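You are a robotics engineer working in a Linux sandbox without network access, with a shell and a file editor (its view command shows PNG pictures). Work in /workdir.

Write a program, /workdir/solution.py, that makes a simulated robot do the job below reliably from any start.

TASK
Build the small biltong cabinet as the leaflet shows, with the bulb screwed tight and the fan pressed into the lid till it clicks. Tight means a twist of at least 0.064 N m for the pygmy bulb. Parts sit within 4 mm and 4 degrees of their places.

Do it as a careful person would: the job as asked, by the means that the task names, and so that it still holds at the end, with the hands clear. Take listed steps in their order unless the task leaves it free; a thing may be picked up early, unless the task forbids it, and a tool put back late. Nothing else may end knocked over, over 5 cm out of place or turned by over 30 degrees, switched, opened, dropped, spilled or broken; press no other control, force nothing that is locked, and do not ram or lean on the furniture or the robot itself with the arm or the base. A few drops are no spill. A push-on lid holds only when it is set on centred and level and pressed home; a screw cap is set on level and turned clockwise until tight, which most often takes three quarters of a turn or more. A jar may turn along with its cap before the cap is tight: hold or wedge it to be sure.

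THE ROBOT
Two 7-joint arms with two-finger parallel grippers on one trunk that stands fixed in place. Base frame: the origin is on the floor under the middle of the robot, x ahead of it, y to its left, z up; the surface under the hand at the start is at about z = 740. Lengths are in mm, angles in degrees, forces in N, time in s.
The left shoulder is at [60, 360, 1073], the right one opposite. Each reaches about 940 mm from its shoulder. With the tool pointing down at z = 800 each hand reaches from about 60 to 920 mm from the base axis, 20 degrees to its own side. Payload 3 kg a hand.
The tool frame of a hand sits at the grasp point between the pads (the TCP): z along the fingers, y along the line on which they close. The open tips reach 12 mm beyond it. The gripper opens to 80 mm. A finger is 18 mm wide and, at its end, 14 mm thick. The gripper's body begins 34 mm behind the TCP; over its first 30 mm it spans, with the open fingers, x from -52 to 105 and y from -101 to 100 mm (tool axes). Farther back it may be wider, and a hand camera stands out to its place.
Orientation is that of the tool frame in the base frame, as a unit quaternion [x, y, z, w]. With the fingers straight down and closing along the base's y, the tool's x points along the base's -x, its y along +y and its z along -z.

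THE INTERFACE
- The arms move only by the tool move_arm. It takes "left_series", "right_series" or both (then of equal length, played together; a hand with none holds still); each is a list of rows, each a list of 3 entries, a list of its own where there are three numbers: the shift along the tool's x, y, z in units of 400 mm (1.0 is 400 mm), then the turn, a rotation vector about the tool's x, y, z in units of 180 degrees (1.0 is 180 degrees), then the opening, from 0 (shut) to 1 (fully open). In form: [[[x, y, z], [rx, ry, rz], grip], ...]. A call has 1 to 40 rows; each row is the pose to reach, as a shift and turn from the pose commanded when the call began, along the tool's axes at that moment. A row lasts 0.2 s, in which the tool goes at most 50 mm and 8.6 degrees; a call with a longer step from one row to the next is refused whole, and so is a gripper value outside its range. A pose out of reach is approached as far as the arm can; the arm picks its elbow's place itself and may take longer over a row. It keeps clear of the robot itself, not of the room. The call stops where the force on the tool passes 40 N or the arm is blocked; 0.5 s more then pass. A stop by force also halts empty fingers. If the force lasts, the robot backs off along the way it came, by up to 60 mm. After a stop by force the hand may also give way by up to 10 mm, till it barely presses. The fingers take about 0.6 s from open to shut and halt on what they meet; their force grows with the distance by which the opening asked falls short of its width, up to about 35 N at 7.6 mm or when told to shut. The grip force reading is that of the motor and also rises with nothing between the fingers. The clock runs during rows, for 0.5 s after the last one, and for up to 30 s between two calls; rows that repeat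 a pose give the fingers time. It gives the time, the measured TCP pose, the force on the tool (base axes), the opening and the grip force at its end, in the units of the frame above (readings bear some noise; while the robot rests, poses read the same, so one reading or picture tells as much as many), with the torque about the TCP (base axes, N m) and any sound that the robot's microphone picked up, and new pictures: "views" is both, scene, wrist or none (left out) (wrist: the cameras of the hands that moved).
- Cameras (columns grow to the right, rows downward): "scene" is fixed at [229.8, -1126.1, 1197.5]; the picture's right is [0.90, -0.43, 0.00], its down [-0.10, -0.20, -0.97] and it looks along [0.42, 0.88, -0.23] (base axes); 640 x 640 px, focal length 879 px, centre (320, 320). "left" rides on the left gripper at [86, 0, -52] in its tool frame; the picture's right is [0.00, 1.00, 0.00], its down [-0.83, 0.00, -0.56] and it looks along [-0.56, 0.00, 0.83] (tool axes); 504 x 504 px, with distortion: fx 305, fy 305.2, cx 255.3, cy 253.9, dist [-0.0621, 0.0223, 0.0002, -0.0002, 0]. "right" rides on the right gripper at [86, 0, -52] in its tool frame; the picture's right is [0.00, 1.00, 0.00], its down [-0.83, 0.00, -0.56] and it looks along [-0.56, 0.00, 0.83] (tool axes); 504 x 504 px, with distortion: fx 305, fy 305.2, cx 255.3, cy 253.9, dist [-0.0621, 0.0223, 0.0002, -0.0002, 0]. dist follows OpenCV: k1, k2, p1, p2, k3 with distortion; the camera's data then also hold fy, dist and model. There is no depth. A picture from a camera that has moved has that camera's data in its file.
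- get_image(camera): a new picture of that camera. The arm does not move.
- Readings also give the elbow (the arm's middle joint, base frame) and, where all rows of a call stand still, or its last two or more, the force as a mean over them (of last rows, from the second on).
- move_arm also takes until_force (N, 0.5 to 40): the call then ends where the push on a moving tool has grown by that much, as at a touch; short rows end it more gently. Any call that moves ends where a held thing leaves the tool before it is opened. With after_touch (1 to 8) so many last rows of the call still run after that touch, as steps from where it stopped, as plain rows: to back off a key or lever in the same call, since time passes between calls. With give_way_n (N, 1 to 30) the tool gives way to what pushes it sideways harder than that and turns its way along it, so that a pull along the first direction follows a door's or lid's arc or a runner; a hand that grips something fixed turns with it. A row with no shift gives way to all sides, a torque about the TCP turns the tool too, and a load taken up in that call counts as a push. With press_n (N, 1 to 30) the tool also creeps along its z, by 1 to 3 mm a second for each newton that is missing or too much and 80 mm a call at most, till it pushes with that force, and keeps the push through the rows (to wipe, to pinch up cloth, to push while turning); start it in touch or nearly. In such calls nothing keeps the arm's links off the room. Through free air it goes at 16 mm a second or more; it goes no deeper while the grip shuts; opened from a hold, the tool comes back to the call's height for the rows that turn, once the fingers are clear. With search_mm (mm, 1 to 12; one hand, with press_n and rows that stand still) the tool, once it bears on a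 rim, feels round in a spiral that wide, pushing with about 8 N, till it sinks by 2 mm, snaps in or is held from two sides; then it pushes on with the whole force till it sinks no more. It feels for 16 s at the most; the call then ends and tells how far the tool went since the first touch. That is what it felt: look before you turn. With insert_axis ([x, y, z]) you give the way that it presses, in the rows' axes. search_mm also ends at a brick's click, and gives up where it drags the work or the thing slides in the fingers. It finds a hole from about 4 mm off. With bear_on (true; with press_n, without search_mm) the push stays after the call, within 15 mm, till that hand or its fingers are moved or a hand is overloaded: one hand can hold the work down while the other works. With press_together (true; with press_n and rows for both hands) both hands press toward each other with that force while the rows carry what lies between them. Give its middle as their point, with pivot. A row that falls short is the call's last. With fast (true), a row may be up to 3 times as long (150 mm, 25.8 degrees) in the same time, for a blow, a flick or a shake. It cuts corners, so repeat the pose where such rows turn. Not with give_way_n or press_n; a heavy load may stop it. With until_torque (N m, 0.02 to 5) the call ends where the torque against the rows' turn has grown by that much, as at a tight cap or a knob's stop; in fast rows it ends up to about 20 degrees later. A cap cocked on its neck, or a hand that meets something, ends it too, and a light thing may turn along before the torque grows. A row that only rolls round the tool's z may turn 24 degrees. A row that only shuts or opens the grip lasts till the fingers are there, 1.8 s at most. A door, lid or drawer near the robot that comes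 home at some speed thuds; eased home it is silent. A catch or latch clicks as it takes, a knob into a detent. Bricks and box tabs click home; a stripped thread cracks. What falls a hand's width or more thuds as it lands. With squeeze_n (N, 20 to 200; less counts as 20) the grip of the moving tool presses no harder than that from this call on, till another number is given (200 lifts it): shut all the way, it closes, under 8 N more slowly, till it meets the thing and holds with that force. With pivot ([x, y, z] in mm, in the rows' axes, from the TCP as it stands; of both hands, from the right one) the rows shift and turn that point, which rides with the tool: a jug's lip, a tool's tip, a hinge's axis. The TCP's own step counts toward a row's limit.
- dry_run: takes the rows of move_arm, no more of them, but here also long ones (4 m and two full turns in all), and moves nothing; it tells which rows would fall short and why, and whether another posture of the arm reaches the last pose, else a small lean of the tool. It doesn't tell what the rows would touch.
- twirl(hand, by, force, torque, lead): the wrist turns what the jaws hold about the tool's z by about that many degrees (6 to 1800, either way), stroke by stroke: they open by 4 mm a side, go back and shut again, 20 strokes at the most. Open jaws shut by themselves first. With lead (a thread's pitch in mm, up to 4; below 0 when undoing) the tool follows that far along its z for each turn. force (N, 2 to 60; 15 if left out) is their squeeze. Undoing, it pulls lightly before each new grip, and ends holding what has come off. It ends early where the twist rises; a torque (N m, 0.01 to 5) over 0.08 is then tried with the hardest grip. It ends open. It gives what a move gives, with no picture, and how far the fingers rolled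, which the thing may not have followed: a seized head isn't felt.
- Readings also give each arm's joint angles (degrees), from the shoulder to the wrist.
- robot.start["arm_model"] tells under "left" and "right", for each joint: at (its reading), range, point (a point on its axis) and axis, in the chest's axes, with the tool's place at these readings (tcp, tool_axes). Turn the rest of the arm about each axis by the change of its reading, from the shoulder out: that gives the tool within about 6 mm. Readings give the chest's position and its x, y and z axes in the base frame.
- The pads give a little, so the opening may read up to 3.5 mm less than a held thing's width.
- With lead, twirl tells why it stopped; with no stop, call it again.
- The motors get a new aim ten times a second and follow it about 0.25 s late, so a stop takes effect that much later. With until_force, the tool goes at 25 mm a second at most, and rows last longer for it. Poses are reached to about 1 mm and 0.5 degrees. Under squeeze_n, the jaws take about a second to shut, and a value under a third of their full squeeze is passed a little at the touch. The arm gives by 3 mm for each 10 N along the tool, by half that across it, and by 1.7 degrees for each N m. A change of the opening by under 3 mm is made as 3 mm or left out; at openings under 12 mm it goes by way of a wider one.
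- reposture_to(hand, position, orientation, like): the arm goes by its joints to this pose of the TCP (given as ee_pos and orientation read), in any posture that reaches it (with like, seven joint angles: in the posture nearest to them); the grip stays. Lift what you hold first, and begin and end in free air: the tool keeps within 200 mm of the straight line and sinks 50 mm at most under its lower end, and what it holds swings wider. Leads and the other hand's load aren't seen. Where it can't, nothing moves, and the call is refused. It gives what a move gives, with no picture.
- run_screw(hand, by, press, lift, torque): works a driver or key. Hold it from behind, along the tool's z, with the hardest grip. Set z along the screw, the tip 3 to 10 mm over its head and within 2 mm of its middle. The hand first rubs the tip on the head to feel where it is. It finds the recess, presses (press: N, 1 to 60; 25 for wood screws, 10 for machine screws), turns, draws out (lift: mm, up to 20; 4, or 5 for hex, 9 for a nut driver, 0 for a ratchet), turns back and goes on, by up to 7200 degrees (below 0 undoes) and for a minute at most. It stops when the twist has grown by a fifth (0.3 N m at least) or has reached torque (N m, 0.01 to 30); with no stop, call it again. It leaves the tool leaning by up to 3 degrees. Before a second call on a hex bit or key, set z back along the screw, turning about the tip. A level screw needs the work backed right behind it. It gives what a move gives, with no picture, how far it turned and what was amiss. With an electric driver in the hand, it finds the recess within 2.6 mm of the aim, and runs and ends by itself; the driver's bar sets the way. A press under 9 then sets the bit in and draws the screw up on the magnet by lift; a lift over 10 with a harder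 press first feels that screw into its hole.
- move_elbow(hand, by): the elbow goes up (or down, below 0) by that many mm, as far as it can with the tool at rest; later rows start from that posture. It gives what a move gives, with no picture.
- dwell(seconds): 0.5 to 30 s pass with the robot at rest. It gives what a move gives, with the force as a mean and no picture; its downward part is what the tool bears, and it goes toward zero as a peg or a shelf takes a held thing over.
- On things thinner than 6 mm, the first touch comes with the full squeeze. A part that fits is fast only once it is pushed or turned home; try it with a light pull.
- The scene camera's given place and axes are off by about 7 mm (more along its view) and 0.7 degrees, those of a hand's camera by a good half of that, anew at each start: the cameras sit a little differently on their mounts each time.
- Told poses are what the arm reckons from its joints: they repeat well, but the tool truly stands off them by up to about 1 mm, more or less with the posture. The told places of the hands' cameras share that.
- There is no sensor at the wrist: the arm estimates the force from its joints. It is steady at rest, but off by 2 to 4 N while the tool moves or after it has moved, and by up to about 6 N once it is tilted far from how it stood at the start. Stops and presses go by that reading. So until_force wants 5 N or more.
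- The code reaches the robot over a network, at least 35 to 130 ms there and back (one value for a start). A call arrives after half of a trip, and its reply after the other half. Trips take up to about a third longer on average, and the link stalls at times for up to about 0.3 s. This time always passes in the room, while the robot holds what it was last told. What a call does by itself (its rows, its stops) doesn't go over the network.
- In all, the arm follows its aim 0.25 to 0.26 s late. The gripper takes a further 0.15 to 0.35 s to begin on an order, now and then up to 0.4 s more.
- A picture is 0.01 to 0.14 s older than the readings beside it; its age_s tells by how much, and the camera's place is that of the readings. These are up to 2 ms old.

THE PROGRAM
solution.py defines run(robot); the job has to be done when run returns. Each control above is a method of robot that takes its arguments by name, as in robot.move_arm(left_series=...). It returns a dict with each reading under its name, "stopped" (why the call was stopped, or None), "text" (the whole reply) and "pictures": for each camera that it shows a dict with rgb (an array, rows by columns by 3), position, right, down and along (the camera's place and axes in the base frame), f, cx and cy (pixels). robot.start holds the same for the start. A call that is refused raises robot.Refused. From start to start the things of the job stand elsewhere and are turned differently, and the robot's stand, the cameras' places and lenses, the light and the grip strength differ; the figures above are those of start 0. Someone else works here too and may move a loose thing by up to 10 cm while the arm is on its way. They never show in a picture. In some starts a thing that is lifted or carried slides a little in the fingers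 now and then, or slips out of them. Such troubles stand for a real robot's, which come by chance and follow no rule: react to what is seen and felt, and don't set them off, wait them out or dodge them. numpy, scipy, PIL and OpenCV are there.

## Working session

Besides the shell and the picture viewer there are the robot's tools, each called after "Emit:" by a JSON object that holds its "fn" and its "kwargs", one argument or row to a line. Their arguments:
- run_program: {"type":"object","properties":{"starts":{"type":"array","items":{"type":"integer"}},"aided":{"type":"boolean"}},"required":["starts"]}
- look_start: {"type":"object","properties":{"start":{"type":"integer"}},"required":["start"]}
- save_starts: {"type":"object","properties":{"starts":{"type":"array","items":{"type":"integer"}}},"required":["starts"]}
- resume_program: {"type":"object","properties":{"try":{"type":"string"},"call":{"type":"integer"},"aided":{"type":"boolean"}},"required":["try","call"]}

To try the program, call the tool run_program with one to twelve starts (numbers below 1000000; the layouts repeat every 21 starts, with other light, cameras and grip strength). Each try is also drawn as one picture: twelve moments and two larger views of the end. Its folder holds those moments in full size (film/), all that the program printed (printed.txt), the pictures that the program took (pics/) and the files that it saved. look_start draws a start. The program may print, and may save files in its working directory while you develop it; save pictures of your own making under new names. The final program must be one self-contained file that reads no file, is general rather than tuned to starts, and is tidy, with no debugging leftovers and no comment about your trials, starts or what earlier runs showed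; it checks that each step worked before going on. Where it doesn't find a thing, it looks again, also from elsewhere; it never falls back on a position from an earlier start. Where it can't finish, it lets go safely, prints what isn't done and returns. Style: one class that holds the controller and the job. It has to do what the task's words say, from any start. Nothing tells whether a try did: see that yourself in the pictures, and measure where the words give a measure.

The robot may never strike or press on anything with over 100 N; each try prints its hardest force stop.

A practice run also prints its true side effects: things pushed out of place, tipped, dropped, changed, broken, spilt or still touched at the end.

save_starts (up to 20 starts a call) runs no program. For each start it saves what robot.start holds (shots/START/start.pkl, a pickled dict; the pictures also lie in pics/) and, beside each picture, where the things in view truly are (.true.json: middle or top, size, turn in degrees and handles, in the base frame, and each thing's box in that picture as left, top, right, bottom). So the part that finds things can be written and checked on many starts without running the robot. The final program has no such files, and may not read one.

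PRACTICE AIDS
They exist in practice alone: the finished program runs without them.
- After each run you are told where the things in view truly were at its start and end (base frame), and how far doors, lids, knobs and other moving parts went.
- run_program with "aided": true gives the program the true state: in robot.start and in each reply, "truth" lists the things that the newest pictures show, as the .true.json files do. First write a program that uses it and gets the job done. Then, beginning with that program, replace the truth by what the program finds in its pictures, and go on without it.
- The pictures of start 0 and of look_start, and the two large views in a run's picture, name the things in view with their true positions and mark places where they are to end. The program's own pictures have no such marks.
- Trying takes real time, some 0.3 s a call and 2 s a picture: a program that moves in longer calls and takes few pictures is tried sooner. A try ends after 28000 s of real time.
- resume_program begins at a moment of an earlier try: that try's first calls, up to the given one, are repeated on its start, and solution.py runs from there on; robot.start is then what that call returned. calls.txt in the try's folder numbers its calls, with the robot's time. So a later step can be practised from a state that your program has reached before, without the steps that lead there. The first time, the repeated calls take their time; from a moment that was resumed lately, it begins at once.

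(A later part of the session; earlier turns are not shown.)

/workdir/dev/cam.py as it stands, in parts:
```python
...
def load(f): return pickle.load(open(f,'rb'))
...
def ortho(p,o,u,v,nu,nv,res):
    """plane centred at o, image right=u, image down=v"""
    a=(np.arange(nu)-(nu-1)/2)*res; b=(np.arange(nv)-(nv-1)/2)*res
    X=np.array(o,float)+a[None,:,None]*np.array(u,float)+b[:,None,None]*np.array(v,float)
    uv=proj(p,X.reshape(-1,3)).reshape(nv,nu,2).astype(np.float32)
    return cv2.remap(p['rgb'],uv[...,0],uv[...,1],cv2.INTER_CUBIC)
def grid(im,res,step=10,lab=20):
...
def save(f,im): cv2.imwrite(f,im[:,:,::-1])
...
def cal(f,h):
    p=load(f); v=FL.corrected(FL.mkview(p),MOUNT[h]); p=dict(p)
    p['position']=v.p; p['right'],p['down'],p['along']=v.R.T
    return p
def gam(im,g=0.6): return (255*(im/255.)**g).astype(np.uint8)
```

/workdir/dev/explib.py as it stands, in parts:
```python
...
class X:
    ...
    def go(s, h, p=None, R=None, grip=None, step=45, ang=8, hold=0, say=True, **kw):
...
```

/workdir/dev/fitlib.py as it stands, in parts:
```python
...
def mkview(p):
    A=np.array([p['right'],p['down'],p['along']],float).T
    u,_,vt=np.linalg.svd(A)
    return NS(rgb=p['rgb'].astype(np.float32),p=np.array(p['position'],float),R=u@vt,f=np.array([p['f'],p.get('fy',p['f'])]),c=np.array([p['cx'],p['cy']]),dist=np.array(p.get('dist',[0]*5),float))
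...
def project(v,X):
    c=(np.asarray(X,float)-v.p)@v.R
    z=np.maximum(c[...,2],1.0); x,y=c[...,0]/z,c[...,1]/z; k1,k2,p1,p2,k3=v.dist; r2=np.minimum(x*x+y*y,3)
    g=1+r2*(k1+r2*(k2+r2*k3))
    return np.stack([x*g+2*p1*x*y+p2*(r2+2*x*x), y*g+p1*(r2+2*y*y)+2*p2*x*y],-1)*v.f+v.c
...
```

View /tmp/m.png

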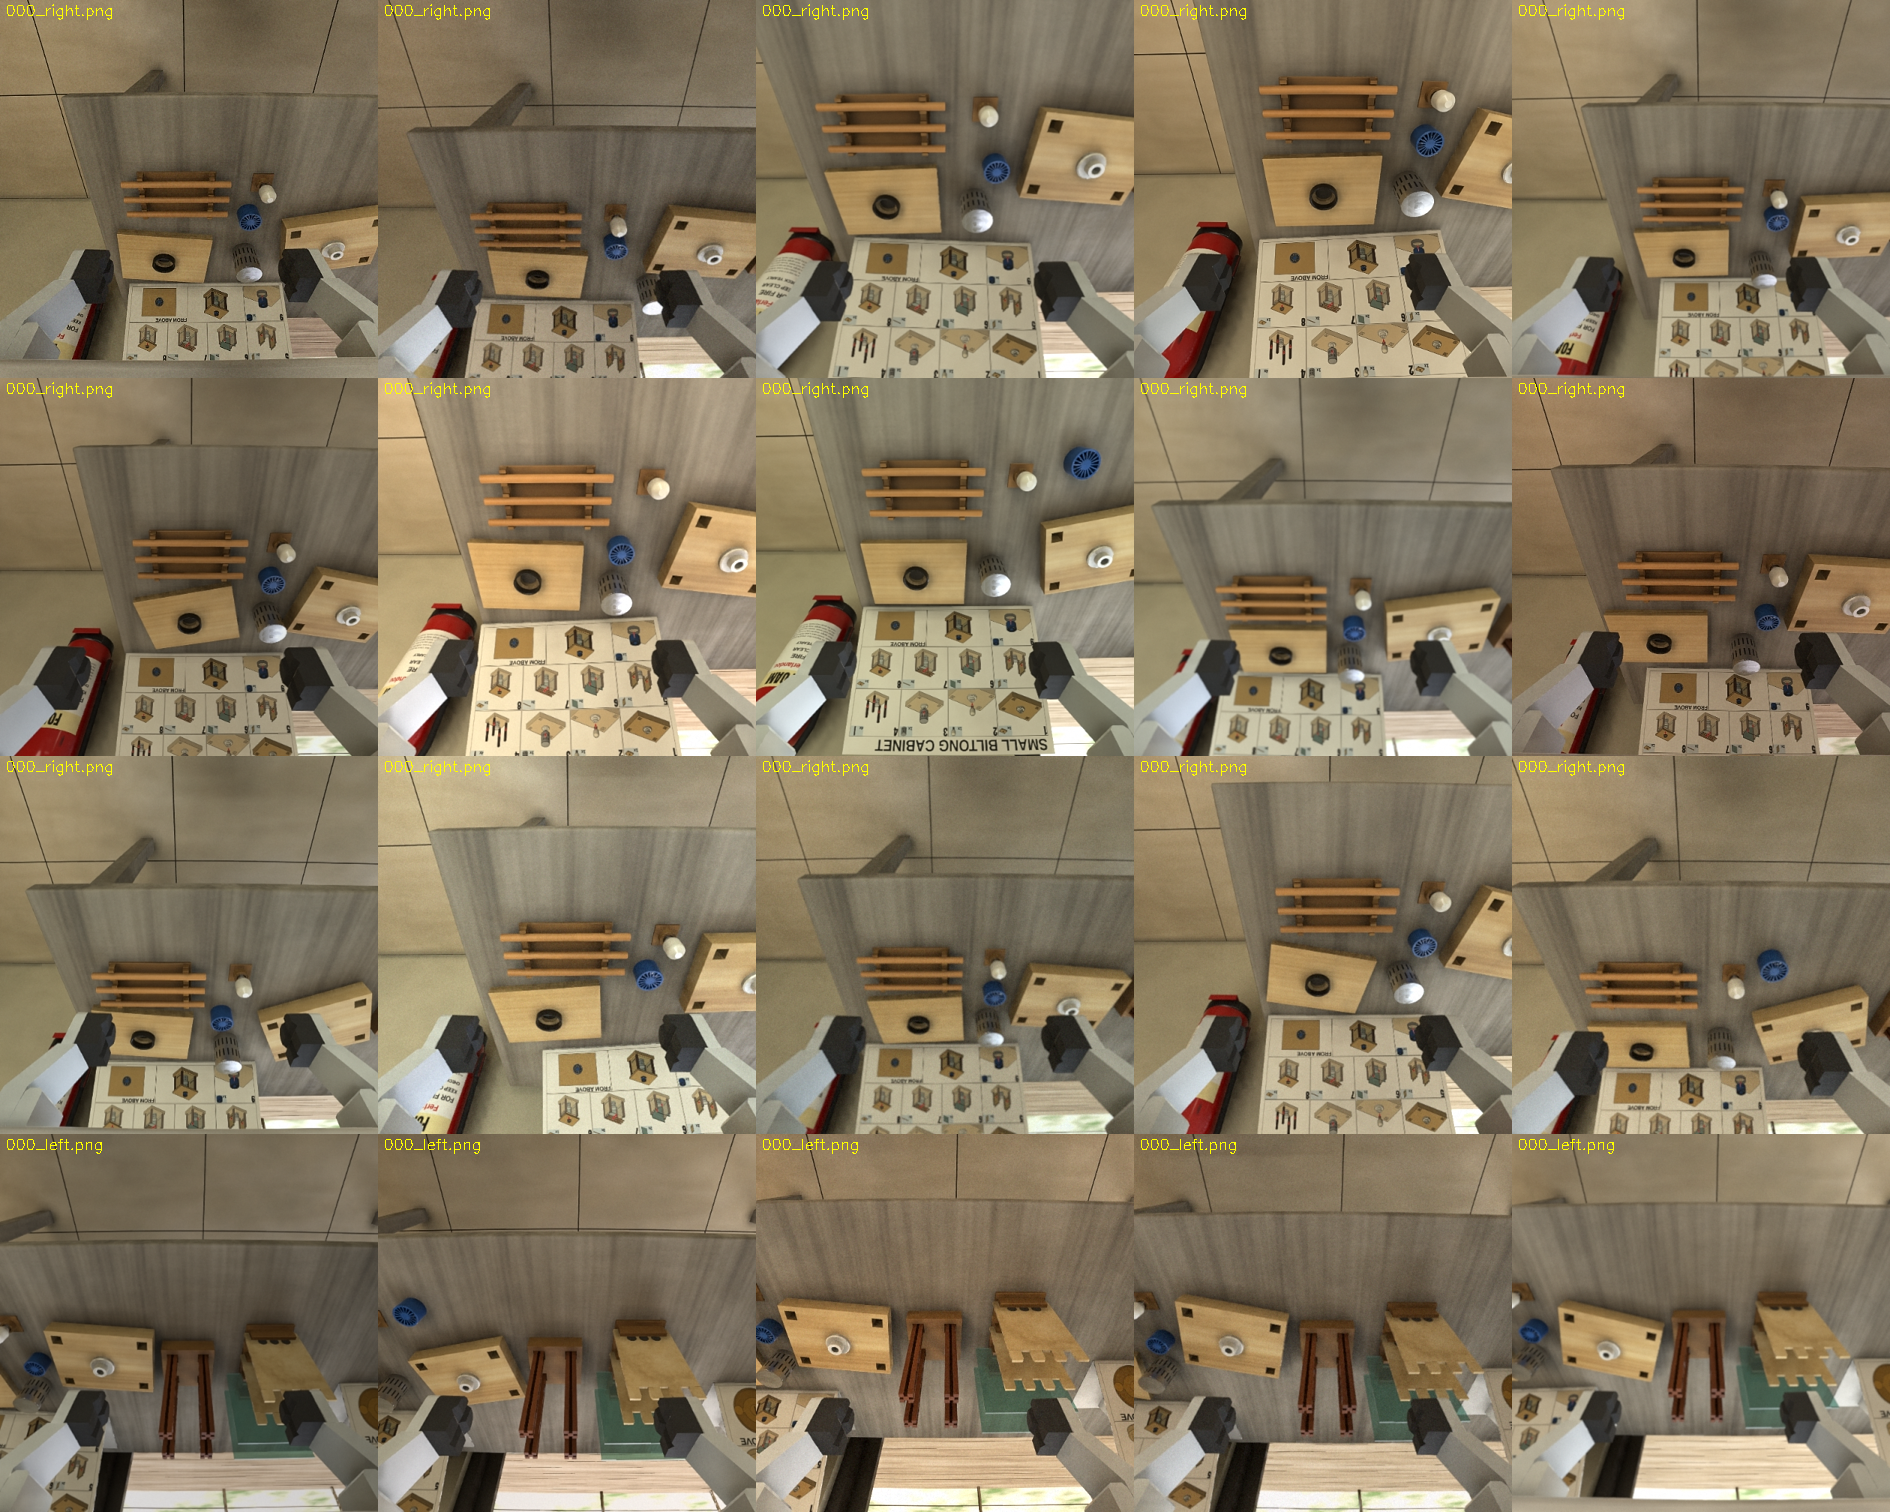

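```bash
cd /workdir; cat > /tmp/cs.py <<'E'
import sys; sys.path.insert(0,'dev')
import pickle,json,numpy as np,cv2,fitlib as FL
from scipy.spatial.transform import Rotation as Rot
np.set_printoptions(precision=2,suppress=True,linewidth=200)
S={}
for s in range(20):
    st=pickle.load(open(f'shots/{s}/start.pkl','rb'))
    for h in('left','right'):
        p=st['pictures'][h]; v=FL.mkview(p)
        R=Rot.from_quat(st[h+'_orientation']).as_matrix()
        if s<8: print(s,h,(v.p-st[h+'_ee_pos'])@R,Rot.from_matrix(R.T@v.R).as_euler('zyx',degrees=True),v.f,v.c,v.dist,p['rgb'].shape)
        T=json.load(open(f'shots/{s}/pics/000_{h}.true.json'))['things']
        def col(P):
            uv=FL.project(v,np.array(P,float)); k=(uv.min(1)>3)&(uv[:,0]<500)&(uv[:,1]<335)
            if k.sum()<1: return None
            uv=uv[k].round().astype(int); return np.median(v.rgb[uv[:,1],uv[:,0]],0)
        g=np.mgrid[520:940:10,-280:700:10].reshape(2,-1).T; tab=col(np.c_[g,np.full(len(g),740)])
        if tab is None: continue
        S.setdefault('table',[]).append(tab)
        for t in T:
            c=np.array(t['centre']); n=t['name']; top=t['foot_top_z'][1]
            pts={'cabinet base':[[c[0]+a,c[1]+b,775] for a in(-40,40) for b in(-40,40)],'cabinet lid':[[c[0]+a,c[1]+b,756] for a in(-45,45) for b in(-50,50)],
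             'hanging rod':[[c[0],c[1]+b,764] for b in range(-80,80,10)],'pygmy bulb':[[c[0],c[1],785]],'blue fan':[[c[0]+a,c[1]+b,772] for a in(-2,0,2) for b in(-2,0,2)],
             'slotted drip shield':[[c[0],c[1],812]],'grooved post':[[c[0]-10,c[1]+b,z] for b in(-6,6) for z in range(880,935,5)],
             'notched end panel':[[c[0],c[1]+b,895] for b in range(-40,40,8)],'clear wide panel':[[c[0],c[1]+b,905] for b in range(-70,70,8)]}.get(n)
            if pts is None: continue
            k=col(pts)
            if k is not None: S.setdefault(n,[]).append(k/tab)
for n,a in S.items():
    a=np.array(a); L=np.log(a); f=np.c_[L[:,0]-L[:,1],L[:,1]-L[:,2],L.mean(1)]
    print(n,len(a),'med',np.median(f,0),'p10',np.percentile(f,10,0),'p90',np.percentile(f,90,0),'min',f.min(0),'max',f.max(0))
E
python3 /tmp/cs.py
```

```text
0 left [ 86.41  -1.   -52.73] [ 90.11 -34.14   0.05] [305.  305.2] [255.3 253.9] [-0.06  0.02  0.   -0.    0.  ] (504, 504, 3)
0 right [ 86.5   -1.73 -53.3 ] [ 90.18 -34.18   0.14] [305.  305.2] [255.3 253.9] [-0.06  0.02  0.   -0.    0.  ] (504, 504, 3)
1 left [ 86.4  -0.8 -52.8] [ 90.07 -34.18   0.12] [305.  305.2] [255.3 253.9] [-0.06  0.02  0.   -0.    0.  ] (504, 504, 3)
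1 right [ 86.7  -1.7 -53.2] [ 90.04 -34.22   0.09] [305.  305.2] [255.3 253.9] [-0.06  0.02  0.   -0.    0.  ] (504, 504, 3)
2 left [ 86.7   -1.07 -52.8 ] [ 89.91 -34.25  -0.09] [305.  305.2] [255.3 253.9] [-0.06  0.02  0.   -0.    0.  ] (504, 504, 3)
2 right [ 86.2   -1.61 -53.  ] [ 89.94 -34.28  -0.08] [305.  305.2] [255.3 253.9] [-0.06  0.02  0.   -0.    0.  ] (504, 504, 3)
3 left [ 86.4  -1.1 -52.6] [ 89.9  -34.1   -0.09] [305.  305.2] [255.3 253.9] [-0.06  0.02  0.   -0.    0.  ] (504, 504, 3)
3 right [ 86.4   -1.53 -53.2 ] [ 89.96 -34.15  -0.1 ] [305.  305.2] [255.3 253.9] [-0.06  0.02  0.   -0.    0.  ] (504, 504, 3)
4 left [ 86.6  -0.9 -52.5] [ 90.01 -34.24  -0.05] [305.  305.2] [255.3 253.9] [-0.06  0.02  0.   -0.    0.  ] (504, 504, 3)
4 right [ 86.4   -1.37 -53.2 ] [ 89.93 -34.19  -0.11] [305.  305.2] [255.3 253.9] [-0.06  0.02  0.   -0.    0.  ] (504, 504, 3)
5 left [ 86.5  -1.1 -52.6] [ 90.1  -34.18   0.08] [305.  305.2] [255.3 253.9] [-0.06  0.02  0.   -0.    0.  ] (504, 504, 3)
5 right [ 86.4  -1.6 -53.4] [ 90.09 -34.2    0.09] [305.  305.2] [255.3 253.9] [-0.06  0.02  0.   -0.    0.  ] (504, 504, 3)
6 left [ 86.3  -1.1 -52.7] [ 90.04 -34.25   0.  ] [305.  305.2] [255.3 253.9] [-0.06  0.02  0.   -0.    0.  ] (504, 504, 3)
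6 right [ 86.4  -1.6 -53. ] [ 90.02 -34.27   0.  ] [305.  305.2] [255.3 253.9] [-0.06  0.02  0.   -0.    0.  ] (504, 504, 3)
7 left [ 86.5  -1.1 -52.5] [ 89.94 -34.18  -0.03] [305.  305.2] [255.3 253.9] [-0.06  0.02  0.   -0.    0.  ] (504, 504, 3)
7 right [ 86.8   -1.53 -53.4 ] [ 90.03 -34.17   0.01] [305.  305.2] [255.3 253.9] [-0.06  0.02  0.   -0.    0.  ] (504, 504, 3)
table 40 med [0.11 0.21 4.59] p10 [0.07 0.18 4.45] p90 [0.14 0.25 4.71] min [0.06 0.17 4.24] max [0.18 0.33 4.85]
cabinet base 23 med [0.07 0.14 0.36] p10 [0.05 0.1  0.26] p90 [0.11 0.21 0.46] min [0.02 0.09 0.23] max [0.11 0.25 0.53]
hanging rod 60 med [0.24 0.34 0.08] p10 [ 0.21  0.27 -0.48] p90 [0.28 0.46 0.18] min [ 0.15  0.11 -0.94] max [0.36 0.7  0.39]
cabinet lid 11 med [0.11 0.22 0.27] p10 [0.08 0.19 0.23] p90 [0.12 0.25 0.3 ] min [0.08 0.17 0.21] max [0.12 0.26 0.3 ]
pygmy bulb 20 med [-0.06 -0.07  0.67] p10 [-0.09 -0.14  0.5 ] p90 [-0.04 -0.02  0.78] min [-0.09 -0.16  0.36] max [-0.03 -0.    0.82]
blue fan 24 med [-0.47 -0.63 -0.15] p10 [-0.68 -0.72 -0.57] p90 [-0.35 -0.55 -0.  ] min [-0.69 -0.79 -0.72] max [-0.34 -0.51  0.07]
slotted drip shield 7 med [-0.1  -0.26  0.65] p10 [-0.14 -0.3   0.35] p90 [-0.06 -0.15  0.82] min [-0.15 -0.31  0.01] max [-0.01 -0.02  0.84]
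grooved post 6 med [ 0.43  0.35 -0.77] p10 [ 0.21  0.08 -1.28] p90 [ 0.63  0.83 -0.59] min [ 0.09 -0.02 -1.76] max [ 0.73  1.17 -0.49]
notched end panel 5 med [0.09 0.19 0.15] p10 [0.06 0.17 0.13] p90 [0.1  0.23 0.16] min [0.06 0.16 0.13] max [0.1  0.25 0.16]
```

```bash
cd /workdir; python3 - <<'E'
import sys; sys.path.insert(0,'dev')
import cam,numpy as np,cv2
ims=[]
def side(f,h,c,res=0.2,n=450):
    p=cam.cal(f,h); c=np.array(c,float); d=c-p['position']; d/=np.linalg.norm(d)
    u=np.cross(d,[0,0,1.]); u/=np.linalg.norm(u); v=np.cross(d,u)
    im=cam.gam(cam.ortho(p,c,u,v,n,n,res),0.7); im=cam.grid(im,res,10,10)
    cv2.putText(im,f.split('/')[-1]+' el %.0f d %.0f'%(np.degrees(np.arcsin(-d[2])),np.linalg.norm(c-p['position'])),(60,440),0,0.5,(255,255,0),1); ims.append(im)
for f in('cr0','cr2','cr3'): side(f'runs/005_start0/x_{f}.pkl','right',[670,15,775])
side('runs/005_start0/x_cl5.pkl','left',[670,15,775])
side('runs/009_start0/x_sh0.pkl','right',[867,5,790],0.25)
side('runs/009_start0/x_sh1.pkl','right',[867,5,790],0.25)
for f in('bulb6','bulb7'):
    p=cam.load(f'runs/005_start0/x_{f}.pkl'); ims.append(cv2.resize(p['rgb'][220:470,130:380],(450,450),interpolation=cv2.INTER_CUBIC))
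cam.save('/tmp/m.png',np.vstack([np.hstack(ims[:4]),np.hstack(ims[4:])]))
E
```

```text
(no output)
```

View /tmp/m.png

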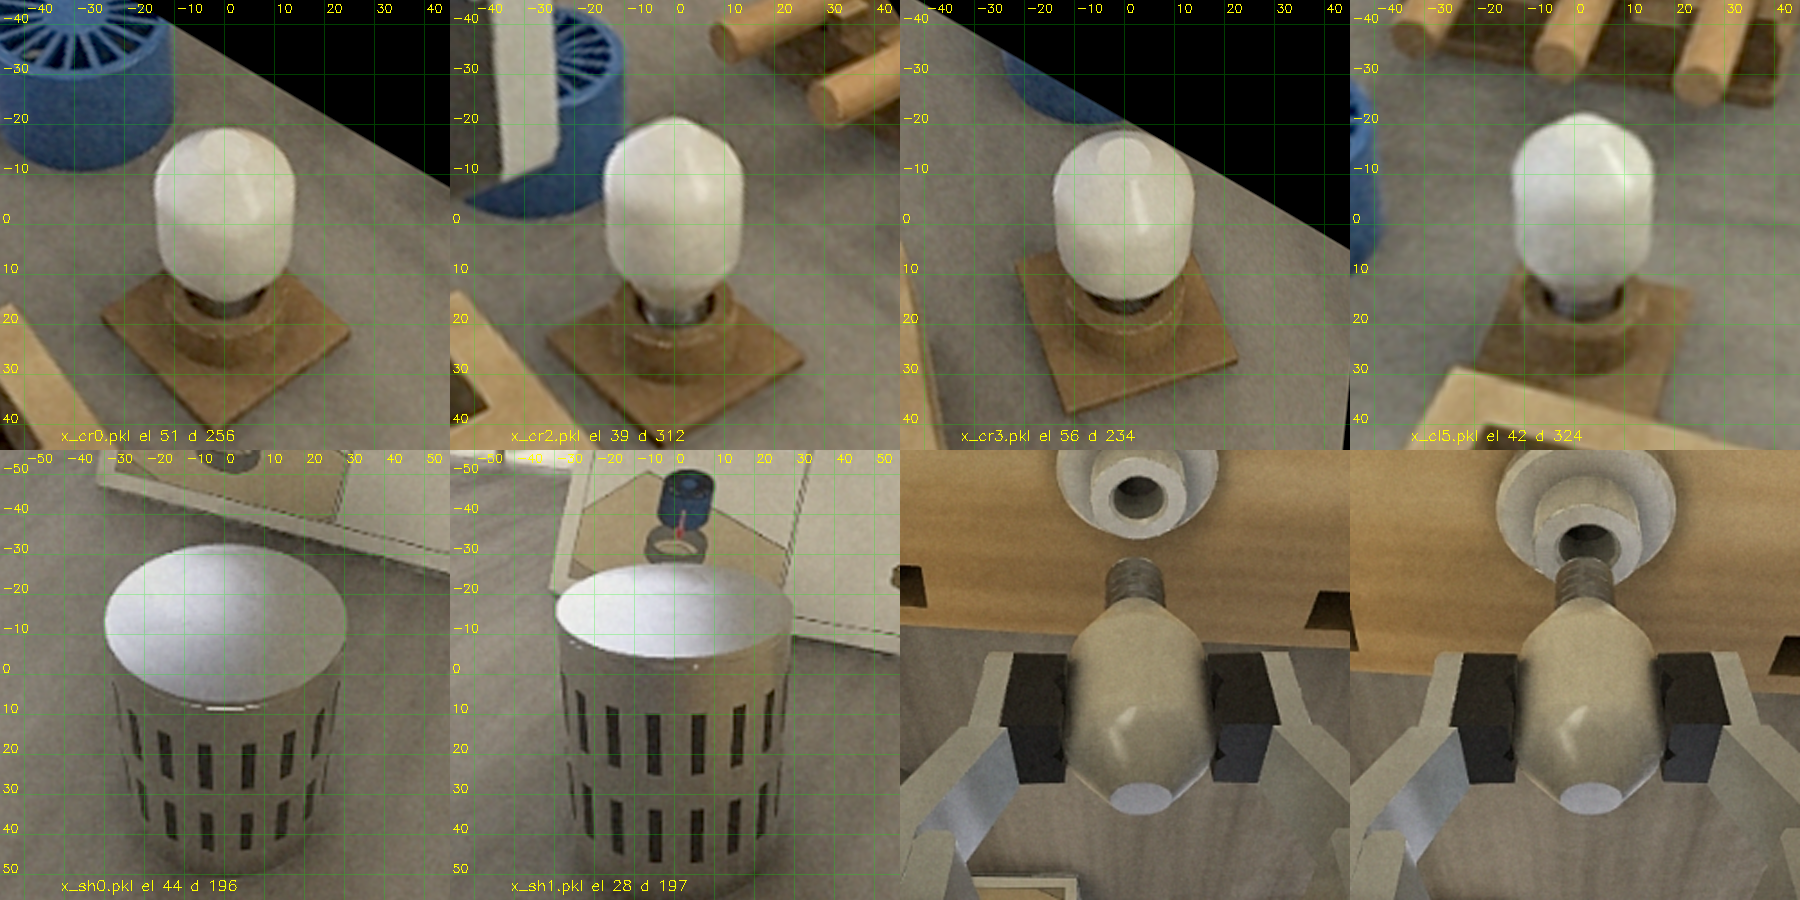

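```bash
mkdir -p /workdir/src; cd /workdir/src; cat > 1_head.py <<'E'
"""Build the small biltong cabinet: base, bulb, shield, posts, panels, rods, lid and fan.

Lengths are in mm and angles in degrees. A pose is a 4 x 4 matrix in the robot's base frame.
A part's own frame has its origin in the middle of its foot and z up; a rod's lies on its axis.
"""
from types import SimpleNamespace

import cv2
import numpy as np
from numpy.linalg import inv, norm
from scipy.ndimage import map_coordinates
from scipy.spatial import ConvexHull
from scipy.spatial.transform import Rotation

TABLE = 740.0
WORKSPACE = ((510, 950), (-290, 690))
SHOULDER = {"left": np.array([60, 360, 1073.0]), "right": np.array([60, -360, 1073.0])}
ROLL_MIDDLE = {"left": -45, "right": 45}
FINGERS_DOWN = np.diag([-1.0, 1.0, -1.0, 1.0])
EDGE_DIRECTIONS = 16


class CabinetBuilder:
    """Finds the parts with the hand cameras, and puts them together with both arms."""

    def __init__(self, robot):
        self.robot = robot
        self.random = np.random.default_rng(0)
        self.parts = self.describe_parts()
        self.tool, self.width, self.opening, self.mounts = {}, {}, {}, {}
        self.read(robot.start)
        for hand in SHOULDER:
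            self.opening[hand] = self.width[hand]
            self.mounts[hand] = []
        self.mount_error = {hand: np.eye(4) for hand in SHOULDER}
        self.grey = {}

    # ------------------------------------------------------------------ geometry

    @staticmethod
    def frame(shift=(0, 0, 0), turn=(0, 0, 0)):
        """A pose, or a stack of poses, from shifts and rotation vectors."""
        turn = np.asarray(turn, float)
        pose = np.tile(np.eye(4), turn.shape[:-1] + (1, 1))
        pose[..., :3, :3] = Rotation.from_rotvec(turn, degrees=True).as_matrix()
        pose[..., :3, 3] = shift
        return pose

    @staticmethod
    def turn_of(pose):
        return Rotation.from_matrix(pose[:3, :3]).as_rotvec(degrees=True)

    @staticmethod
    def yaw_of(pose):
        return np.degrees(np.arctan2(pose[1, 0], pose[0, 0]))

    @staticmethod
    def apply(pose, points):
        return np.asarray(points, float) @ pose[:3, :3].T + pose[:3, 3]

    @staticmethod
    def unit(vectors):
        return vectors / np.maximum(norm(vectors, axis=-1, keepdims=True), 1e-9)

    @staticmethod
    def box(low, high):
        """A box, as the map that takes the cube from -1 to 1 onto it."""
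        low, high = np.array(low, float), np.array(high, float)
        box = np.diag([*(high - low) / 2, 1.0])
        box[:3, 3] = (high + low) / 2
        return box

    def outside(self, box, points):
        """How far points lie from a box; zero inside it."""
        excess = np.maximum(np.abs(self.apply(inv(box), points)) - 1, 0)
        return norm(excess * norm(box[:3, :3], axis=0), axis=-1)

    def raised(self, pose, height):
        return self.frame((0, 0, height)) @ pose

E
cat > 2_parts.py <<'E'
    # ------------------------------------------------------------------ the parts' shapes
    # A shape is a list of samples (point, surface normal, direction into the face).
    # Samples of a round skin have no such direction: they count where they lie on the silhouette.

    def face(self, corners, normal=(0, 0, 1)):
        """The border of a flat face, counter-clockwise about its normal; clockwise for a hole."""
        corners, samples = np.array(corners, float), []
        for start, end in zip(corners, np.roll(corners, -1, 0)):
            length, along = norm(end - start), self.unit(end - start)
            trim = min(1.5, length / 4)
            for step in np.linspace(trim, length - trim, int(np.clip(length / 4, 5, 30))):
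                samples.append([start + step * along, normal, np.cross(normal, along)])
        return np.array(samples)

    def rectangle(self, x, y, half_x, half_y, z):
        return [(x + a * half_x, y + b * half_y, z) for a, b in ((-1, -1), (1, -1), (1, 1), (-1, 1))]

    def prism(self, section, height):
        """Both ends and the outer side faces of an upright prism."""
        section = np.array(section, float)
        low, high = (np.c_[section, np.full(len(section), z)] for z in (0, height))
        faces = [self.face(high), self.face(low[::-1], (0, 0, -1))]
        for i in range(len(section)):
            normal = self.unit(np.cross(low[i] - low[i - 1], (0, 0, 1)))
            if (low @ normal).max() < low[i] @ normal + 0.1:
                faces.append(self.face([low[i - 1], low[i], high[i], high[i - 1]], normal))
        return np.concatenate(faces)

    @staticmethod
    def revolve(rings, count):
        """Turn samples that lie in the x-z plane about the z axis."""
        turns = Rotation.from_euler("z", np.arange(count) * 360 / count, degrees=True).as_matrix()
        return np.einsum("tij,rsj->rtsi", turns, np.array(rings, float)).reshape(-1, 3, 3)

    def circle(self, radius, z, inward=-1, up=1):
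        return self.revolve([[(radius, 0, z), (0, 0, up), (inward, 0, 0)]], 48)

    def skin(self, profile):
        """A surface of revolution from its (radius, height) corners, bottom to top."""
        profile, rings, previous = np.array(profile, float), [], None
        for start, end in zip(profile, profile[1:]):
            slope = np.arctan2(start[0] - end[0], end[1] - start[1])
            places = [(start, a) for a in np.arange(previous, slope, 0.2)] if previous is not None else []
            count = max(2, int(norm(end - start) / 4))
            places += [(start + (end - start) * (k + 0.5) / count, slope) for k in range(count)]
            rings += [[(r, 0, z), (np.cos(a), 0, np.sin(a)), (0, 0, 0)] for (r, z), a in places]
            previous = slope
        return self.revolve(rings, 72)

    def moved(self, pose, shape):
        shape = shape @ pose[:3, :3].T
        shape[:, 0] += pose[:3, 3]
        return shape

    def describe_parts(self):
        """Shapes and sizes. A tint is a disc in log(R/G), log(G/B), measured against the table."""
        corner = np.array([(10, -2.5), (4, -2.5), (4, 2.5), (10, 2.5), (10, 10)])
        grooved = np.concatenate([corner @ self.frame(turn=(0, 0, 90 * k))[:2, :2].T for k in range(4)])
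        notches = [(x + dx, z) for x in (31, 0, -31) for dx, z in ((7, 168), (7, 147), (-7, 147), (-7, 168))]
        stand_up, lay_down = self.frame((0, 2, 0), (90, 0, 0)), self.frame((-100, 0, 0), (0, 90, 0))
        sockets = [self.face(self.rectangle(x, y, 10.5, 10.5, 34.5)[::-1]) for x in (-60, 60) for y in (-85, 85)]
        wood = (0.14, 0.30, 0.27)
        table = {
            "base": ([self.face(self.rectangle(0, 0, 81, 106, 34.5)), *sockets], (81, 106, 0, 57), wood, 180, 0),
            "bulb": ([self.skin([(6.8, 0), (6.8, 19), (13.3, 30), (13.3, 46), (5, 55), (0, 55)]), self.circle(5, 55)],
                     (13.3, 13.3, 0, 55), (-0.03, 0, 0.25), 0, 4),
            "shield": ([self.circle(28.1, 66.5)], (28, 28, 0, 77), (-0.05, -0.1, 0.4), 0, 0),
            "post": ([self.prism(grooved, 195)], (10, 10, 0, 195), (0.55, 0.4, 0.45), 90, 6),
            "end panel": ([self.moved(stand_up, self.prism([(-55, 0), (55, 0), (55, 168), *notches, (-55, 168)], 4))],
                          (55, 2, 0, 168), wood, 180, 8),
            "clear panel": ([self.moved(stand_up, self.prism([(-80, 0), (80, 0), (80, 168), (-80, 168)], 4))],
                            (80, 2, 0, 168), (-0.4, -0.1, 0.36), 180, 8),
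            "rod": ([self.moved(lay_down, s) for s in (self.skin([(6, 0), (6, 200)]), self.circle(6, 200),
                                                       self.circle(6, 0, up=-1))],
                    (100, 6, -6, 6), (0.3, 0.45, 0.33), 180, 24),
            "lid": ([self.face(self.rectangle(0, 0, 81, 106, 16)), self.circle(26.5, 32), self.circle(23.5, 32, 1),
                     self.skin([(26.5, 16), (26.5, 32)])], (81, 106, 0, 32), (0.1, 0.22, 0.35), 180, 0),
            "fan": ([self.circle(23, 32), self.skin([(0, 0), (23, 0), (23, 32)])], (23, 23, 0, 32),
                    (-0.55, -0.65, 0.6), 0, 0),
        }
        return {name: SimpleNamespace(name=name, shape=np.concatenate(shape), tint=tint, symmetry=symmetry,
                                      box=self.box((-x, -y, low), (x, y, high)), half=(x, y), top=high,
                                      rest=TABLE + rest)
                for name, (shape, (x, y, low, high), tint, symmetry, rest) in table.items()}

E
cat > 3_vision.py <<'E'
    # ------------------------------------------------------------------ seeing

    def look(self, hand):
        """A new picture. Its camera's place also tells the tool's pose, more finely than the readings."""
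        picture = self.robot.get_image(camera=hand)["pictures"][hand]
        axes = np.array([picture["right"], picture["down"], picture["along"]]).T
        camera = self.frame(picture["position"], self.turn_of(axes))
        self.mounts[hand].append(inv(self.tool[hand]) @ camera)
        mount = np.mean(self.mounts[hand], axis=0)
        self.tool[hand] = camera @ inv(self.frame(mount[:3, 3], self.turn_of(mount)))
        rgb = picture["rgb"].astype(np.float32)
        view = SimpleNamespace(hand=hand, camera=camera, tool=self.tool[hand], rgb=rgb, size=np.array(rgb.shape[1::-1]),
                               focal=np.array([picture["f"], picture.get("fy", picture["f"])]),
                               centre=np.array([picture["cx"], picture["cy"]]),
                               dist=picture.get("dist", np.zeros(5)), hidden=self.own_boxes(hand))
        logs = np.log(cv2.GaussianBlur(rgb, (0, 0), 1.0) + 4)
        view.chroma = logs[..., :2] - logs[..., 1:]
        if hand not in self.grey:
            spots = np.mgrid[slice(*WORKSPACE[0], 10), slice(*WORKSPACE[1], 10)].reshape(2, -1).T
            pixels = self.project(view, np.c_[spots, np.full(len(spots), TABLE)])
            columns, rows = pixels[self.in_picture(view, pixels)].astype(int).T
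            self.grey[hand] = np.median(view.chroma[rows, columns], axis=0)
        view.chroma -= self.grey[hand]
        return view

    def own_boxes(self, hand):
        """The parts of the gripper that stand in its camera's way."""
        inner = self.width[hand] / 2 - 0.5
        boxes = [self.box((-60, -110, -120), (36, 110, -33))]
        for side in (-1, 1):
            boxes.append(self.box((-11, side * inner, -12), (11, side * (inner + 18), 13)))
            boxes.append(self.box((-14, side * (inner + 3), -34), (14, side * (inner + 34), -6)))
        return [self.tool[hand] @ box for box in boxes]

    def project(self, view, points):
        seen = self.apply(inv(view.camera @ self.mount_error[view.hand]), points)
        x, y = (seen[..., k] / np.maximum(seen[..., 2], 1.0) for k in (0, 1))
        k1, k2, p1, p2, k3 = view.dist
        r2 = np.minimum(x * x + y * y, 3)
        gain = 1 + r2 * (k1 + r2 * (k2 + r2 * k3))
        bent = (x * gain + 2 * p1 * x * y + p2 * (r2 + 2 * x * x), y * gain + p1 * (r2 + 2 * y * y) + 2 * p2 * x * y)
        return np.stack(bent, -1) * view.focal + view.centre

    @staticmethod
    def in_picture(view, pixels):
        return ((pixels > 5) & (pixels < view.size - 6)).all(-1)

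    def outline(self, view, shape, hidden=()):
        """The samples that show as edges: their points, their inward normals in the picture, their share."""
        eye = (view.camera @ self.mount_error[view.hand])[:3, 3]
        sight = self.unit(eye - shape[:, 0])
        facing = (sight * shape[:, 1]).sum(1)
        is_round = ~shape[:, 2].any(1)
        shows = np.where(is_round, np.abs(facing) < 0.044, facing > 0.1)
        points, normal, inward = shape[shows].transpose(1, 0, 2)
        is_round = is_round[shows, None]
        tangent = np.cross(normal, np.where(is_round, sight[shows], inward))
        pixels, along, into = self.project(view, [points, points + tangent, points + np.where(is_round, -normal, inward)])
        across = self.unit(along - pixels)[:, ::-1] * (-1, 1)
        across *= np.where((across * (into - pixels)).sum(1) < 0, -1, 1)[:, None]
        free = self.in_picture(view, pixels)
        for box in (*view.hidden, *hidden):
            start = self.apply(inv(box), eye)
            ray = self.apply(inv(box), points) - start + 1e-9
            entry, leave = np.sort([(-1 - start) / ray, (1 - start) / ray], axis=0)
            free &= entry.max(1) > np.minimum(leave.min(1), 1)
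        return points[free], across[free], free.sum() / max(len(free), 1)

    def edge_maps(self, view, part):
        """For each direction, how surely a pixel lies on an edge that has the part's tint on that side."""
        smooth = cv2.GaussianBlur(view.rgb, (0, 0), 0.9)
        level = smooth.mean(2, keepdims=True) + 25
        gx, gy = (cv2.Sobel(smooth, cv2.CV_32F, a, 1 - a, scale=1 / 8) / level for a in (1, 0))
        xx, yy, xy = ((a * b).sum(2) for a, b in ((gx, gx), (gy, gy), (gx, gy)))
        offset = (view.chroma - np.float32(part.tint[:2])) / part.tint[2]
        tinted = np.exp(-(offset * offset).sum(2) ** 2)
        maps = []
        for angle in np.arange(EDGE_DIRECTIONS) * 2 * np.pi / EDGE_DIRECTIONS:
            c, s = np.float32(np.cos(angle)), np.float32(np.sin(angle))
            across = np.abs(c * c * xx + 2 * c * s * xy + s * s * yy)
            edge = np.maximum(np.sqrt(across) - 1.5 * np.sqrt(np.abs(xx + yy - across)), 0) ** 2
            beside = np.roll(tinted, (-round(2.4 * s), -round(2.4 * c)), (0, 1))
            maps.append(edge / (edge + 0.03 ** 2) * beside)
        return np.array(maps)

    @staticmethod
    def widened(maps, slack):
        """Edge maps that forgive a miss of about so many pixels."""
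        disc = cv2.getStructuringElement(cv2.MORPH_ELLIPSE, (2 * slack - 1,) * 2)
        return np.array([cv2.GaussianBlur(cv2.dilate(layer, disc), (0, 0), slack * 0.5) for layer in maps])

    def scores(self, view, maps, points, across, moves):
        """How well an outline lies on the edge maps after each of the given moves."""
        pick = np.linspace(0, len(points) - 1, min(len(points), 120)).astype(int)
        layers = np.rint(np.arctan2(across[pick, 1], across[pick, 0]) * EDGE_DIRECTIONS / (2 * np.pi)).astype(int)
        pixels = self.project(view, points[pick] @ moves[:, :3, :3].transpose(0, 2, 1) + moves[:, None, :3, 3])
        columns, rows = np.rint(pixels.clip(0, view.size - 1)).astype(int).transpose(2, 0, 1)
        return (maps[layers % EDGE_DIRECTIONS, rows, columns] * self.in_picture(view, pixels)).mean(1)

    def find_edges(self, view, points, across, reach):
        """The strongest change of colour within so many pixels across each sample."""
        steps = np.arange(-reach - 1.5, reach + 1.6, 0.5)
        pixels = self.project(view, points)
        beside = np.array([-1, 0, 1.0])[:, None, None, None] * (across[:, ::-1] * (-1, 1))[:, None]
        spots = pixels[:, None] + steps[:, None] * across[:, None] + beside
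        colour = np.stack([map_coordinates(view.rgb[..., k], [spots[..., 1], spots[..., 0]], order=1, mode="nearest")
                           for k in range(3)], -1).mean(0)
        change = norm(colour[:, 4:] + colour[:, 3:-1] - colour[:, 1:-3] - colour[:, :-4], axis=-1) / 2
        best = change[:, 1:-1].argmax(1) + 1
        before, peak, after = (change[np.arange(len(best)), best + k] for k in (-1, 0, 1))
        shift = steps[best + 2] + 0.25 * (before - after) / np.minimum(before - 2 * peak + after, -1e-6)
        weight = (peak >= np.maximum(before, after)) * peak ** 2 / (peak ** 2 + 12 ** 2)
        return pixels + (shift * (weight > 0))[:, None] * across, weight

    def refine(self, views, shape, pose, pivot, spread, reaches, start=np.zeros(12), hidden=()):
        """Robust least squares on the edges. The first six unknowns move the part about the pivot,
        the last six the camera on its mount; spread tells how far each may plausibly go."""
        prior = np.diag(4 / np.maximum(spread, 1e-3) ** 2)
        x = np.array(start, float)

        def posed(values):
            move = pivot @ self.frame(values[:3], values[3:6]) @ inv(pivot)
            mount = self.frame(values[6:9], values[9:])
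            return move, [SimpleNamespace(**{**vars(view), "camera": view.camera @ mount}) for view in views]

        def misses(values):
            move, cameras = posed(values)
            return np.concatenate([((self.project(view, self.apply(move, points)) - edges) * across).sum(1)
                                   for view, (points, across, edges, _) in zip(cameras, matches)])

        for reach in reaches:
            move, cameras = posed(x)
            matches = []
            for view in cameras:
                points, across, _ = self.outline(view, self.moved(move @ pose, shape), hidden)
                matches.append((self.apply(inv(move), points), across, *self.find_edges(view, points, across, reach)))
            miss, strength = misses(x), np.concatenate([match[3] for match in matches])
            slopes = np.stack([(misses(x + step) - miss) / 0.01 for step in np.eye(12) * 0.01], 1)
            change = np.zeros(12)
            for scale in np.geomspace(reach, max(0.4, reach / 8), 6):
                weight = 4 * strength / (1 + ((miss + slopes @ change) / scale) ** 2) ** 2
                change = -np.linalg.solve(slopes.T @ (slopes * weight[:, None]) + prior,
                                          slopes.T @ (weight * miss) + prior @ x)
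            x += change
        return x

    def fit(self, view, part, pose, spread, pivot=None, hidden=(), maps=None):
        """The part's pose near a guess, and how well the picture bears it out (0 to 1).

        spread is how far the guess may be off: shifts along and turns about the pivot's axes."""
        pivot = pose if pivot is None else pivot
        spread = np.array(spread, float)
        points, across, _ = self.outline(view, self.moved(pose, part.shape), hidden)
        if len(points) < 12:
            return pose, 0.0
        maps = self.edge_maps(view, part) if maps is None else maps
        tries = self.random.uniform(-1, 1, (1500, 6)) * self.random.uniform(0.3, 1.3, (1500, 1)).clip(0, 1)
        for slack, steps in ((3, (0.2, 0.12)), (1, (0.1, 0.05, 0.03))):
            layers = self.widened(maps, slack)
            for step in steps:
                moves = pivot @ self.frame(tries[:, :3] * spread[:3], tries[:, 3:] * spread[3:]) @ inv(pivot)
                merit = self.scores(view, layers, points, across, moves) - 0.01 * (tries * tries).sum(1)
                best = tries[np.argsort(-merit)[:25]]
                tries = np.r_[best, np.repeat(best, 20, 0) + self.random.normal(0, step, (500, 6))].clip(-1, 1)
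        x = self.refine([view], part.shape, pose, pivot, np.r_[spread, np.zeros(6)], (2, 1.5, 1),
                        np.r_[best[0] * spread, np.zeros(6)], hidden)
        pose = pivot @ self.frame(x[:3], x[3:6]) @ inv(pivot) @ pose
        points, across, _ = self.outline(view, self.moved(pose, part.shape), hidden)
        if len(points) < 12:
            return pose, 0.0
        return pose, self.scores(view, layers, points, across, np.eye(4)[None])[0]

    def search(self, view, part, rest, count=1):
        """Where in the workspace the picture shows the part, resting in the given way: (pose, quality)s."""
        maps = self.edge_maps(view, part)
        layers = self.widened(maps, 3)
        size = norm(rest[:2, :3] @ part.box[:3, :3])
        step = 4.0 if size > 50 else 3.0
        shifts = np.mgrid[-48:48:step, -48:48:step, :1].reshape(3, -1).T
        moves = self.frame(shifts, np.zeros_like(shifts))
        yaws = np.arange(0, max(part.symmetry, 1), min(15, 330 / size))
        low = [self.box((0, -1000, 0), (2000, 1000, TABLE + 45))] if part.top > 100 else []
        guesses = []
        for tile in np.mgrid[slice(*WORKSPACE[0], 96), slice(*WORKSPACE[1], 96), :1].reshape(3, -1).T + (40, 40, 0):
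            pixels = self.project(view, tile + shifts + self.apply(rest, (0, 0, part.top)))
            if self.in_picture(view, pixels).mean() < 0.2:
                continue
            for yaw in yaws:
                pose = self.frame(tile, (0, 0, yaw)) @ rest
                points, across, share = self.outline(view, self.moved(pose, part.shape), low)
                if share < 0.3:
                    continue
                likely = np.argsort(-self.scores(view, layers, points[::len(points) // 12 + 1],
                                                 across[::len(points) // 12 + 1], moves))[:40]
                merit = self.scores(view, layers, points, across, moves[likely]) * min(1, share / 0.6)
                guesses += [(merit[k], moves[likely[k]] @ pose) for k in np.argsort(-merit)[:6] if merit[k] > 0.2]
        found = []
        for _, pose in sorted(guesses, key=lambda guess: -guess[0]):
            if len(found) < count + 3 and all(self.outside(other @ part.box, self.apply(pose, part.box[:3, 3])) > 10
                                               for other, _ in found):
                spread = (5, 5, 1, 0, 0, 300 / size * (part.symmetry > 0))
                found.append(self.fit(view, part, pose, spread, self.frame(pose[:3, 3]), low, maps))
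        return sorted(found, key=lambda hit: -hit[1])

E
cat > 4_motion.py <<'E'
    # ------------------------------------------------------------------ moving

    def read(self, reply):
        for hand in SHOULDER:
            turn = Rotation.from_quat(reply[hand + "_orientation"]).as_rotvec(degrees=True)
            self.tool[hand] = self.frame(reply[hand + "_ee_pos"], turn)
            self.width[hand] = reply[hand + "_gripper_width"]
        return reply

E
cat > /workdir/dev/t1.py <<'E'
import sys,glob,pickle,json,time,numpy as np,cv2
from types import SimpleNamespace as NS
np.set_printoptions(precision=2,suppress=True,linewidth=200)
exec(''.join(open(f).read() for f in sorted(glob.glob('/workdir/src/[1-5]_*.py'))))
NAMES={'cabinet base':'base','pygmy bulb':'bulb','slotted drip shield':'shield','grooved post':'post','notched end panel':'end panel','clear wide panel':'clear panel','hanging rod':'rod','cabinet lid':'lid','blue fan':'fan'}
def fake(st): return NS(start=st,get_image=lambda camera:{'pictures':st['pictures']})
if __name__=='__main__':
  h=sys.argv[1]; names=sys.argv[2].split(',')
  for s in map(int,sys.argv[3:]):
    st=pickle.load(open(f'/workdir/shots/{s}/start.pkl','rb')); B=CabinetBuilder(fake(st)); v=B.look(h)
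    T=json.load(open(f'/workdir/shots/{s}/pics/000_scene.true.json'))['things']
    for n in names:
        p=B.parts[n]; t0=time.time(); tr=[t for t in T if NAMES.get(t['name'])==n]
        F=B.search(v,p,B.frame((0,0,p.rest)),len(tr)); out=[]
        for P,q in F:
            d=min((P[:2,3]-t['centre'][:2] for t in tr),key=np.linalg.norm)
            out.append('%s%.2f(%.0f,%.0f)'%('*' if np.linalg.norm(d)<12 else '',q,*(d if np.linalg.norm(d)<12 else P[:2,3])))
        print(s,n,'%.1fs'%(time.time()-t0),' '.join(out))
E
cd /workdir; python3 dev/t1.py right fan,bulb,shield,lid,rod,base 0 2 3 6 9 14
```

```text
0 fan 0.3s *0.75(-6,-4) 0.16(907,24)
0 bulb 0.4s *0.74(-6,-4) 0.56(809,183) 0.35(842,-9) 0.34(899,-7)
0 shield 0.3s *0.89(-5,-3) 0.66(786,156) 0.38(928,24) 0.25(795,-13)
0 lid 4.5s *0.84(-6,-2) 0.32(821,193) 0.30(856,-1) 0.25(713,-183)
0 rod 4.2s *0.90(-5,0) *0.84(-7,-0) *0.82(-6,0) 0.61(707,-150) 0.52(777,-206) 0.39(738,166)
0 base 4.2s 0.40(817,151) 0.31(748,-164) 0.28(852,-185) 0.19(947,-143)
2 fan 0.2s *0.80(-1,-4)
2 bulb 0.4s 0.60(753,202) *0.48(-2,-4) 0.40(963,83) 0.38(817,-1)
2 shield 0.3s *0.87(3,-2) 0.62(827,-160) 0.58(743,181) 0.40(946,92)
2 lid 4.9s *0.83(-1,-6) 0.48(757,209) 0.30(744,-182) 0.20(850,13)
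2 rod 4.5s *0.94(-2,-4) *0.93(-1,-8) *0.87(-1,-4) 0.50(676,-154) 0.48(711,-154) 0.32(670,219)
2 base 4.3s *0.72(-2,-4) 0.43(589,-132) 0.41(846,-172) 0.31(755,-150)
3 fan 0.3s *0.76(-7,-5) 0.15(861,28)
3 bulb 0.5s *0.57(-6,-6) 0.42(939,31) 0.38(975,-80) 0.29(804,-6)
3 shield 0.3s *0.96(-5,-4) 0.59(817,-160) 0.42(921,38) 0.25(792,-31)
3 lid 4.0s *0.85(-7,-5) 0.41(784,175) 0.26(982,-82) 0.23(808,-20)
3 rod 3.8s *0.92(-6,-4) *0.91(-6,-4) *0.90(-6,-4) *0.35(12,0) 0.33(710,85) 0.31(747,-91)
3 base 3.5s *0.71(-7,-6) 0.48(585,-143) 0.36(828,-157) 0.31(728,-159)
6 fan 0.2s *0.75(-1,-2)
6 bulb 0.4s *0.52(-1,-2) 0.49(794,179) 0.31(851,-47) 0.30(906,-39)
6 shield 0.3s *0.92(4,0) 0.59(825,-189) 0.54(783,157) 0.24(969,37)
6 lid 4.1s *0.86(-0,-3) 0.45(801,189) 0.29(744,-194) 0.26(871,-72)
6 rod 3.9s *0.94(-1,-4) *0.91(-0,-4) *0.86(-0,-4) 0.44(711,-154) 0.30(766,-206) 0.28(765,75)
6 base 3.9s *0.72(0,-2) 0.45(590,-164) 0.40(838,-202) 0.27(775,12)
9 fan 0.3s *0.79(-5,-1) 0.14(932,1)
9 bulb 0.5s *0.71(-4,0) 0.51(729,170) 0.33(919,-28) 0.26(848,-9)
9 shield 0.3s *0.75(-2,-0) 0.45(712,149) 0.43(807,-189) 0.36(941,64)
9 lid 4.7s *0.86(-6,-1) 0.46(744,183) 0.30(740,-205) 0.26(835,-18)
9 rod 4.3s *0.92(-5,-0) *0.89(-5,0) *0.87(-6,-0) 0.64(708,-150) 0.58(763,-206) 0.42(735,65)
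9 base 4.1s *0.71(-2,-0) 0.42(831,-205) 0.21(740,-193) 0.20(937,68)
14 fan 0.2s *0.77(-1,-1)
14 bulb 0.4s *0.58(-2,-2) 0.38(915,-19) 0.36(858,-189) 0.29(828,-21)
14 shield 0.3s *0.96(1,2) 0.59(827,-182) 0.36(928,-130) 0.31(794,-38)
14 lid 4.2s *0.83(-1,0) 0.27(750,-182) 0.25(978,-207) 0.15(791,85)
14 rod 4.1s *0.92(-1,-0) *0.91(-1,0) *0.86(-1,0) 0.48(713,-149) 0.47(775,-165) 0.38(675,95)
14 base 3.7s *0.71(-1,-0) 0.39(843,-190) 0.33(756,-132) 0.32(589,-163)
```

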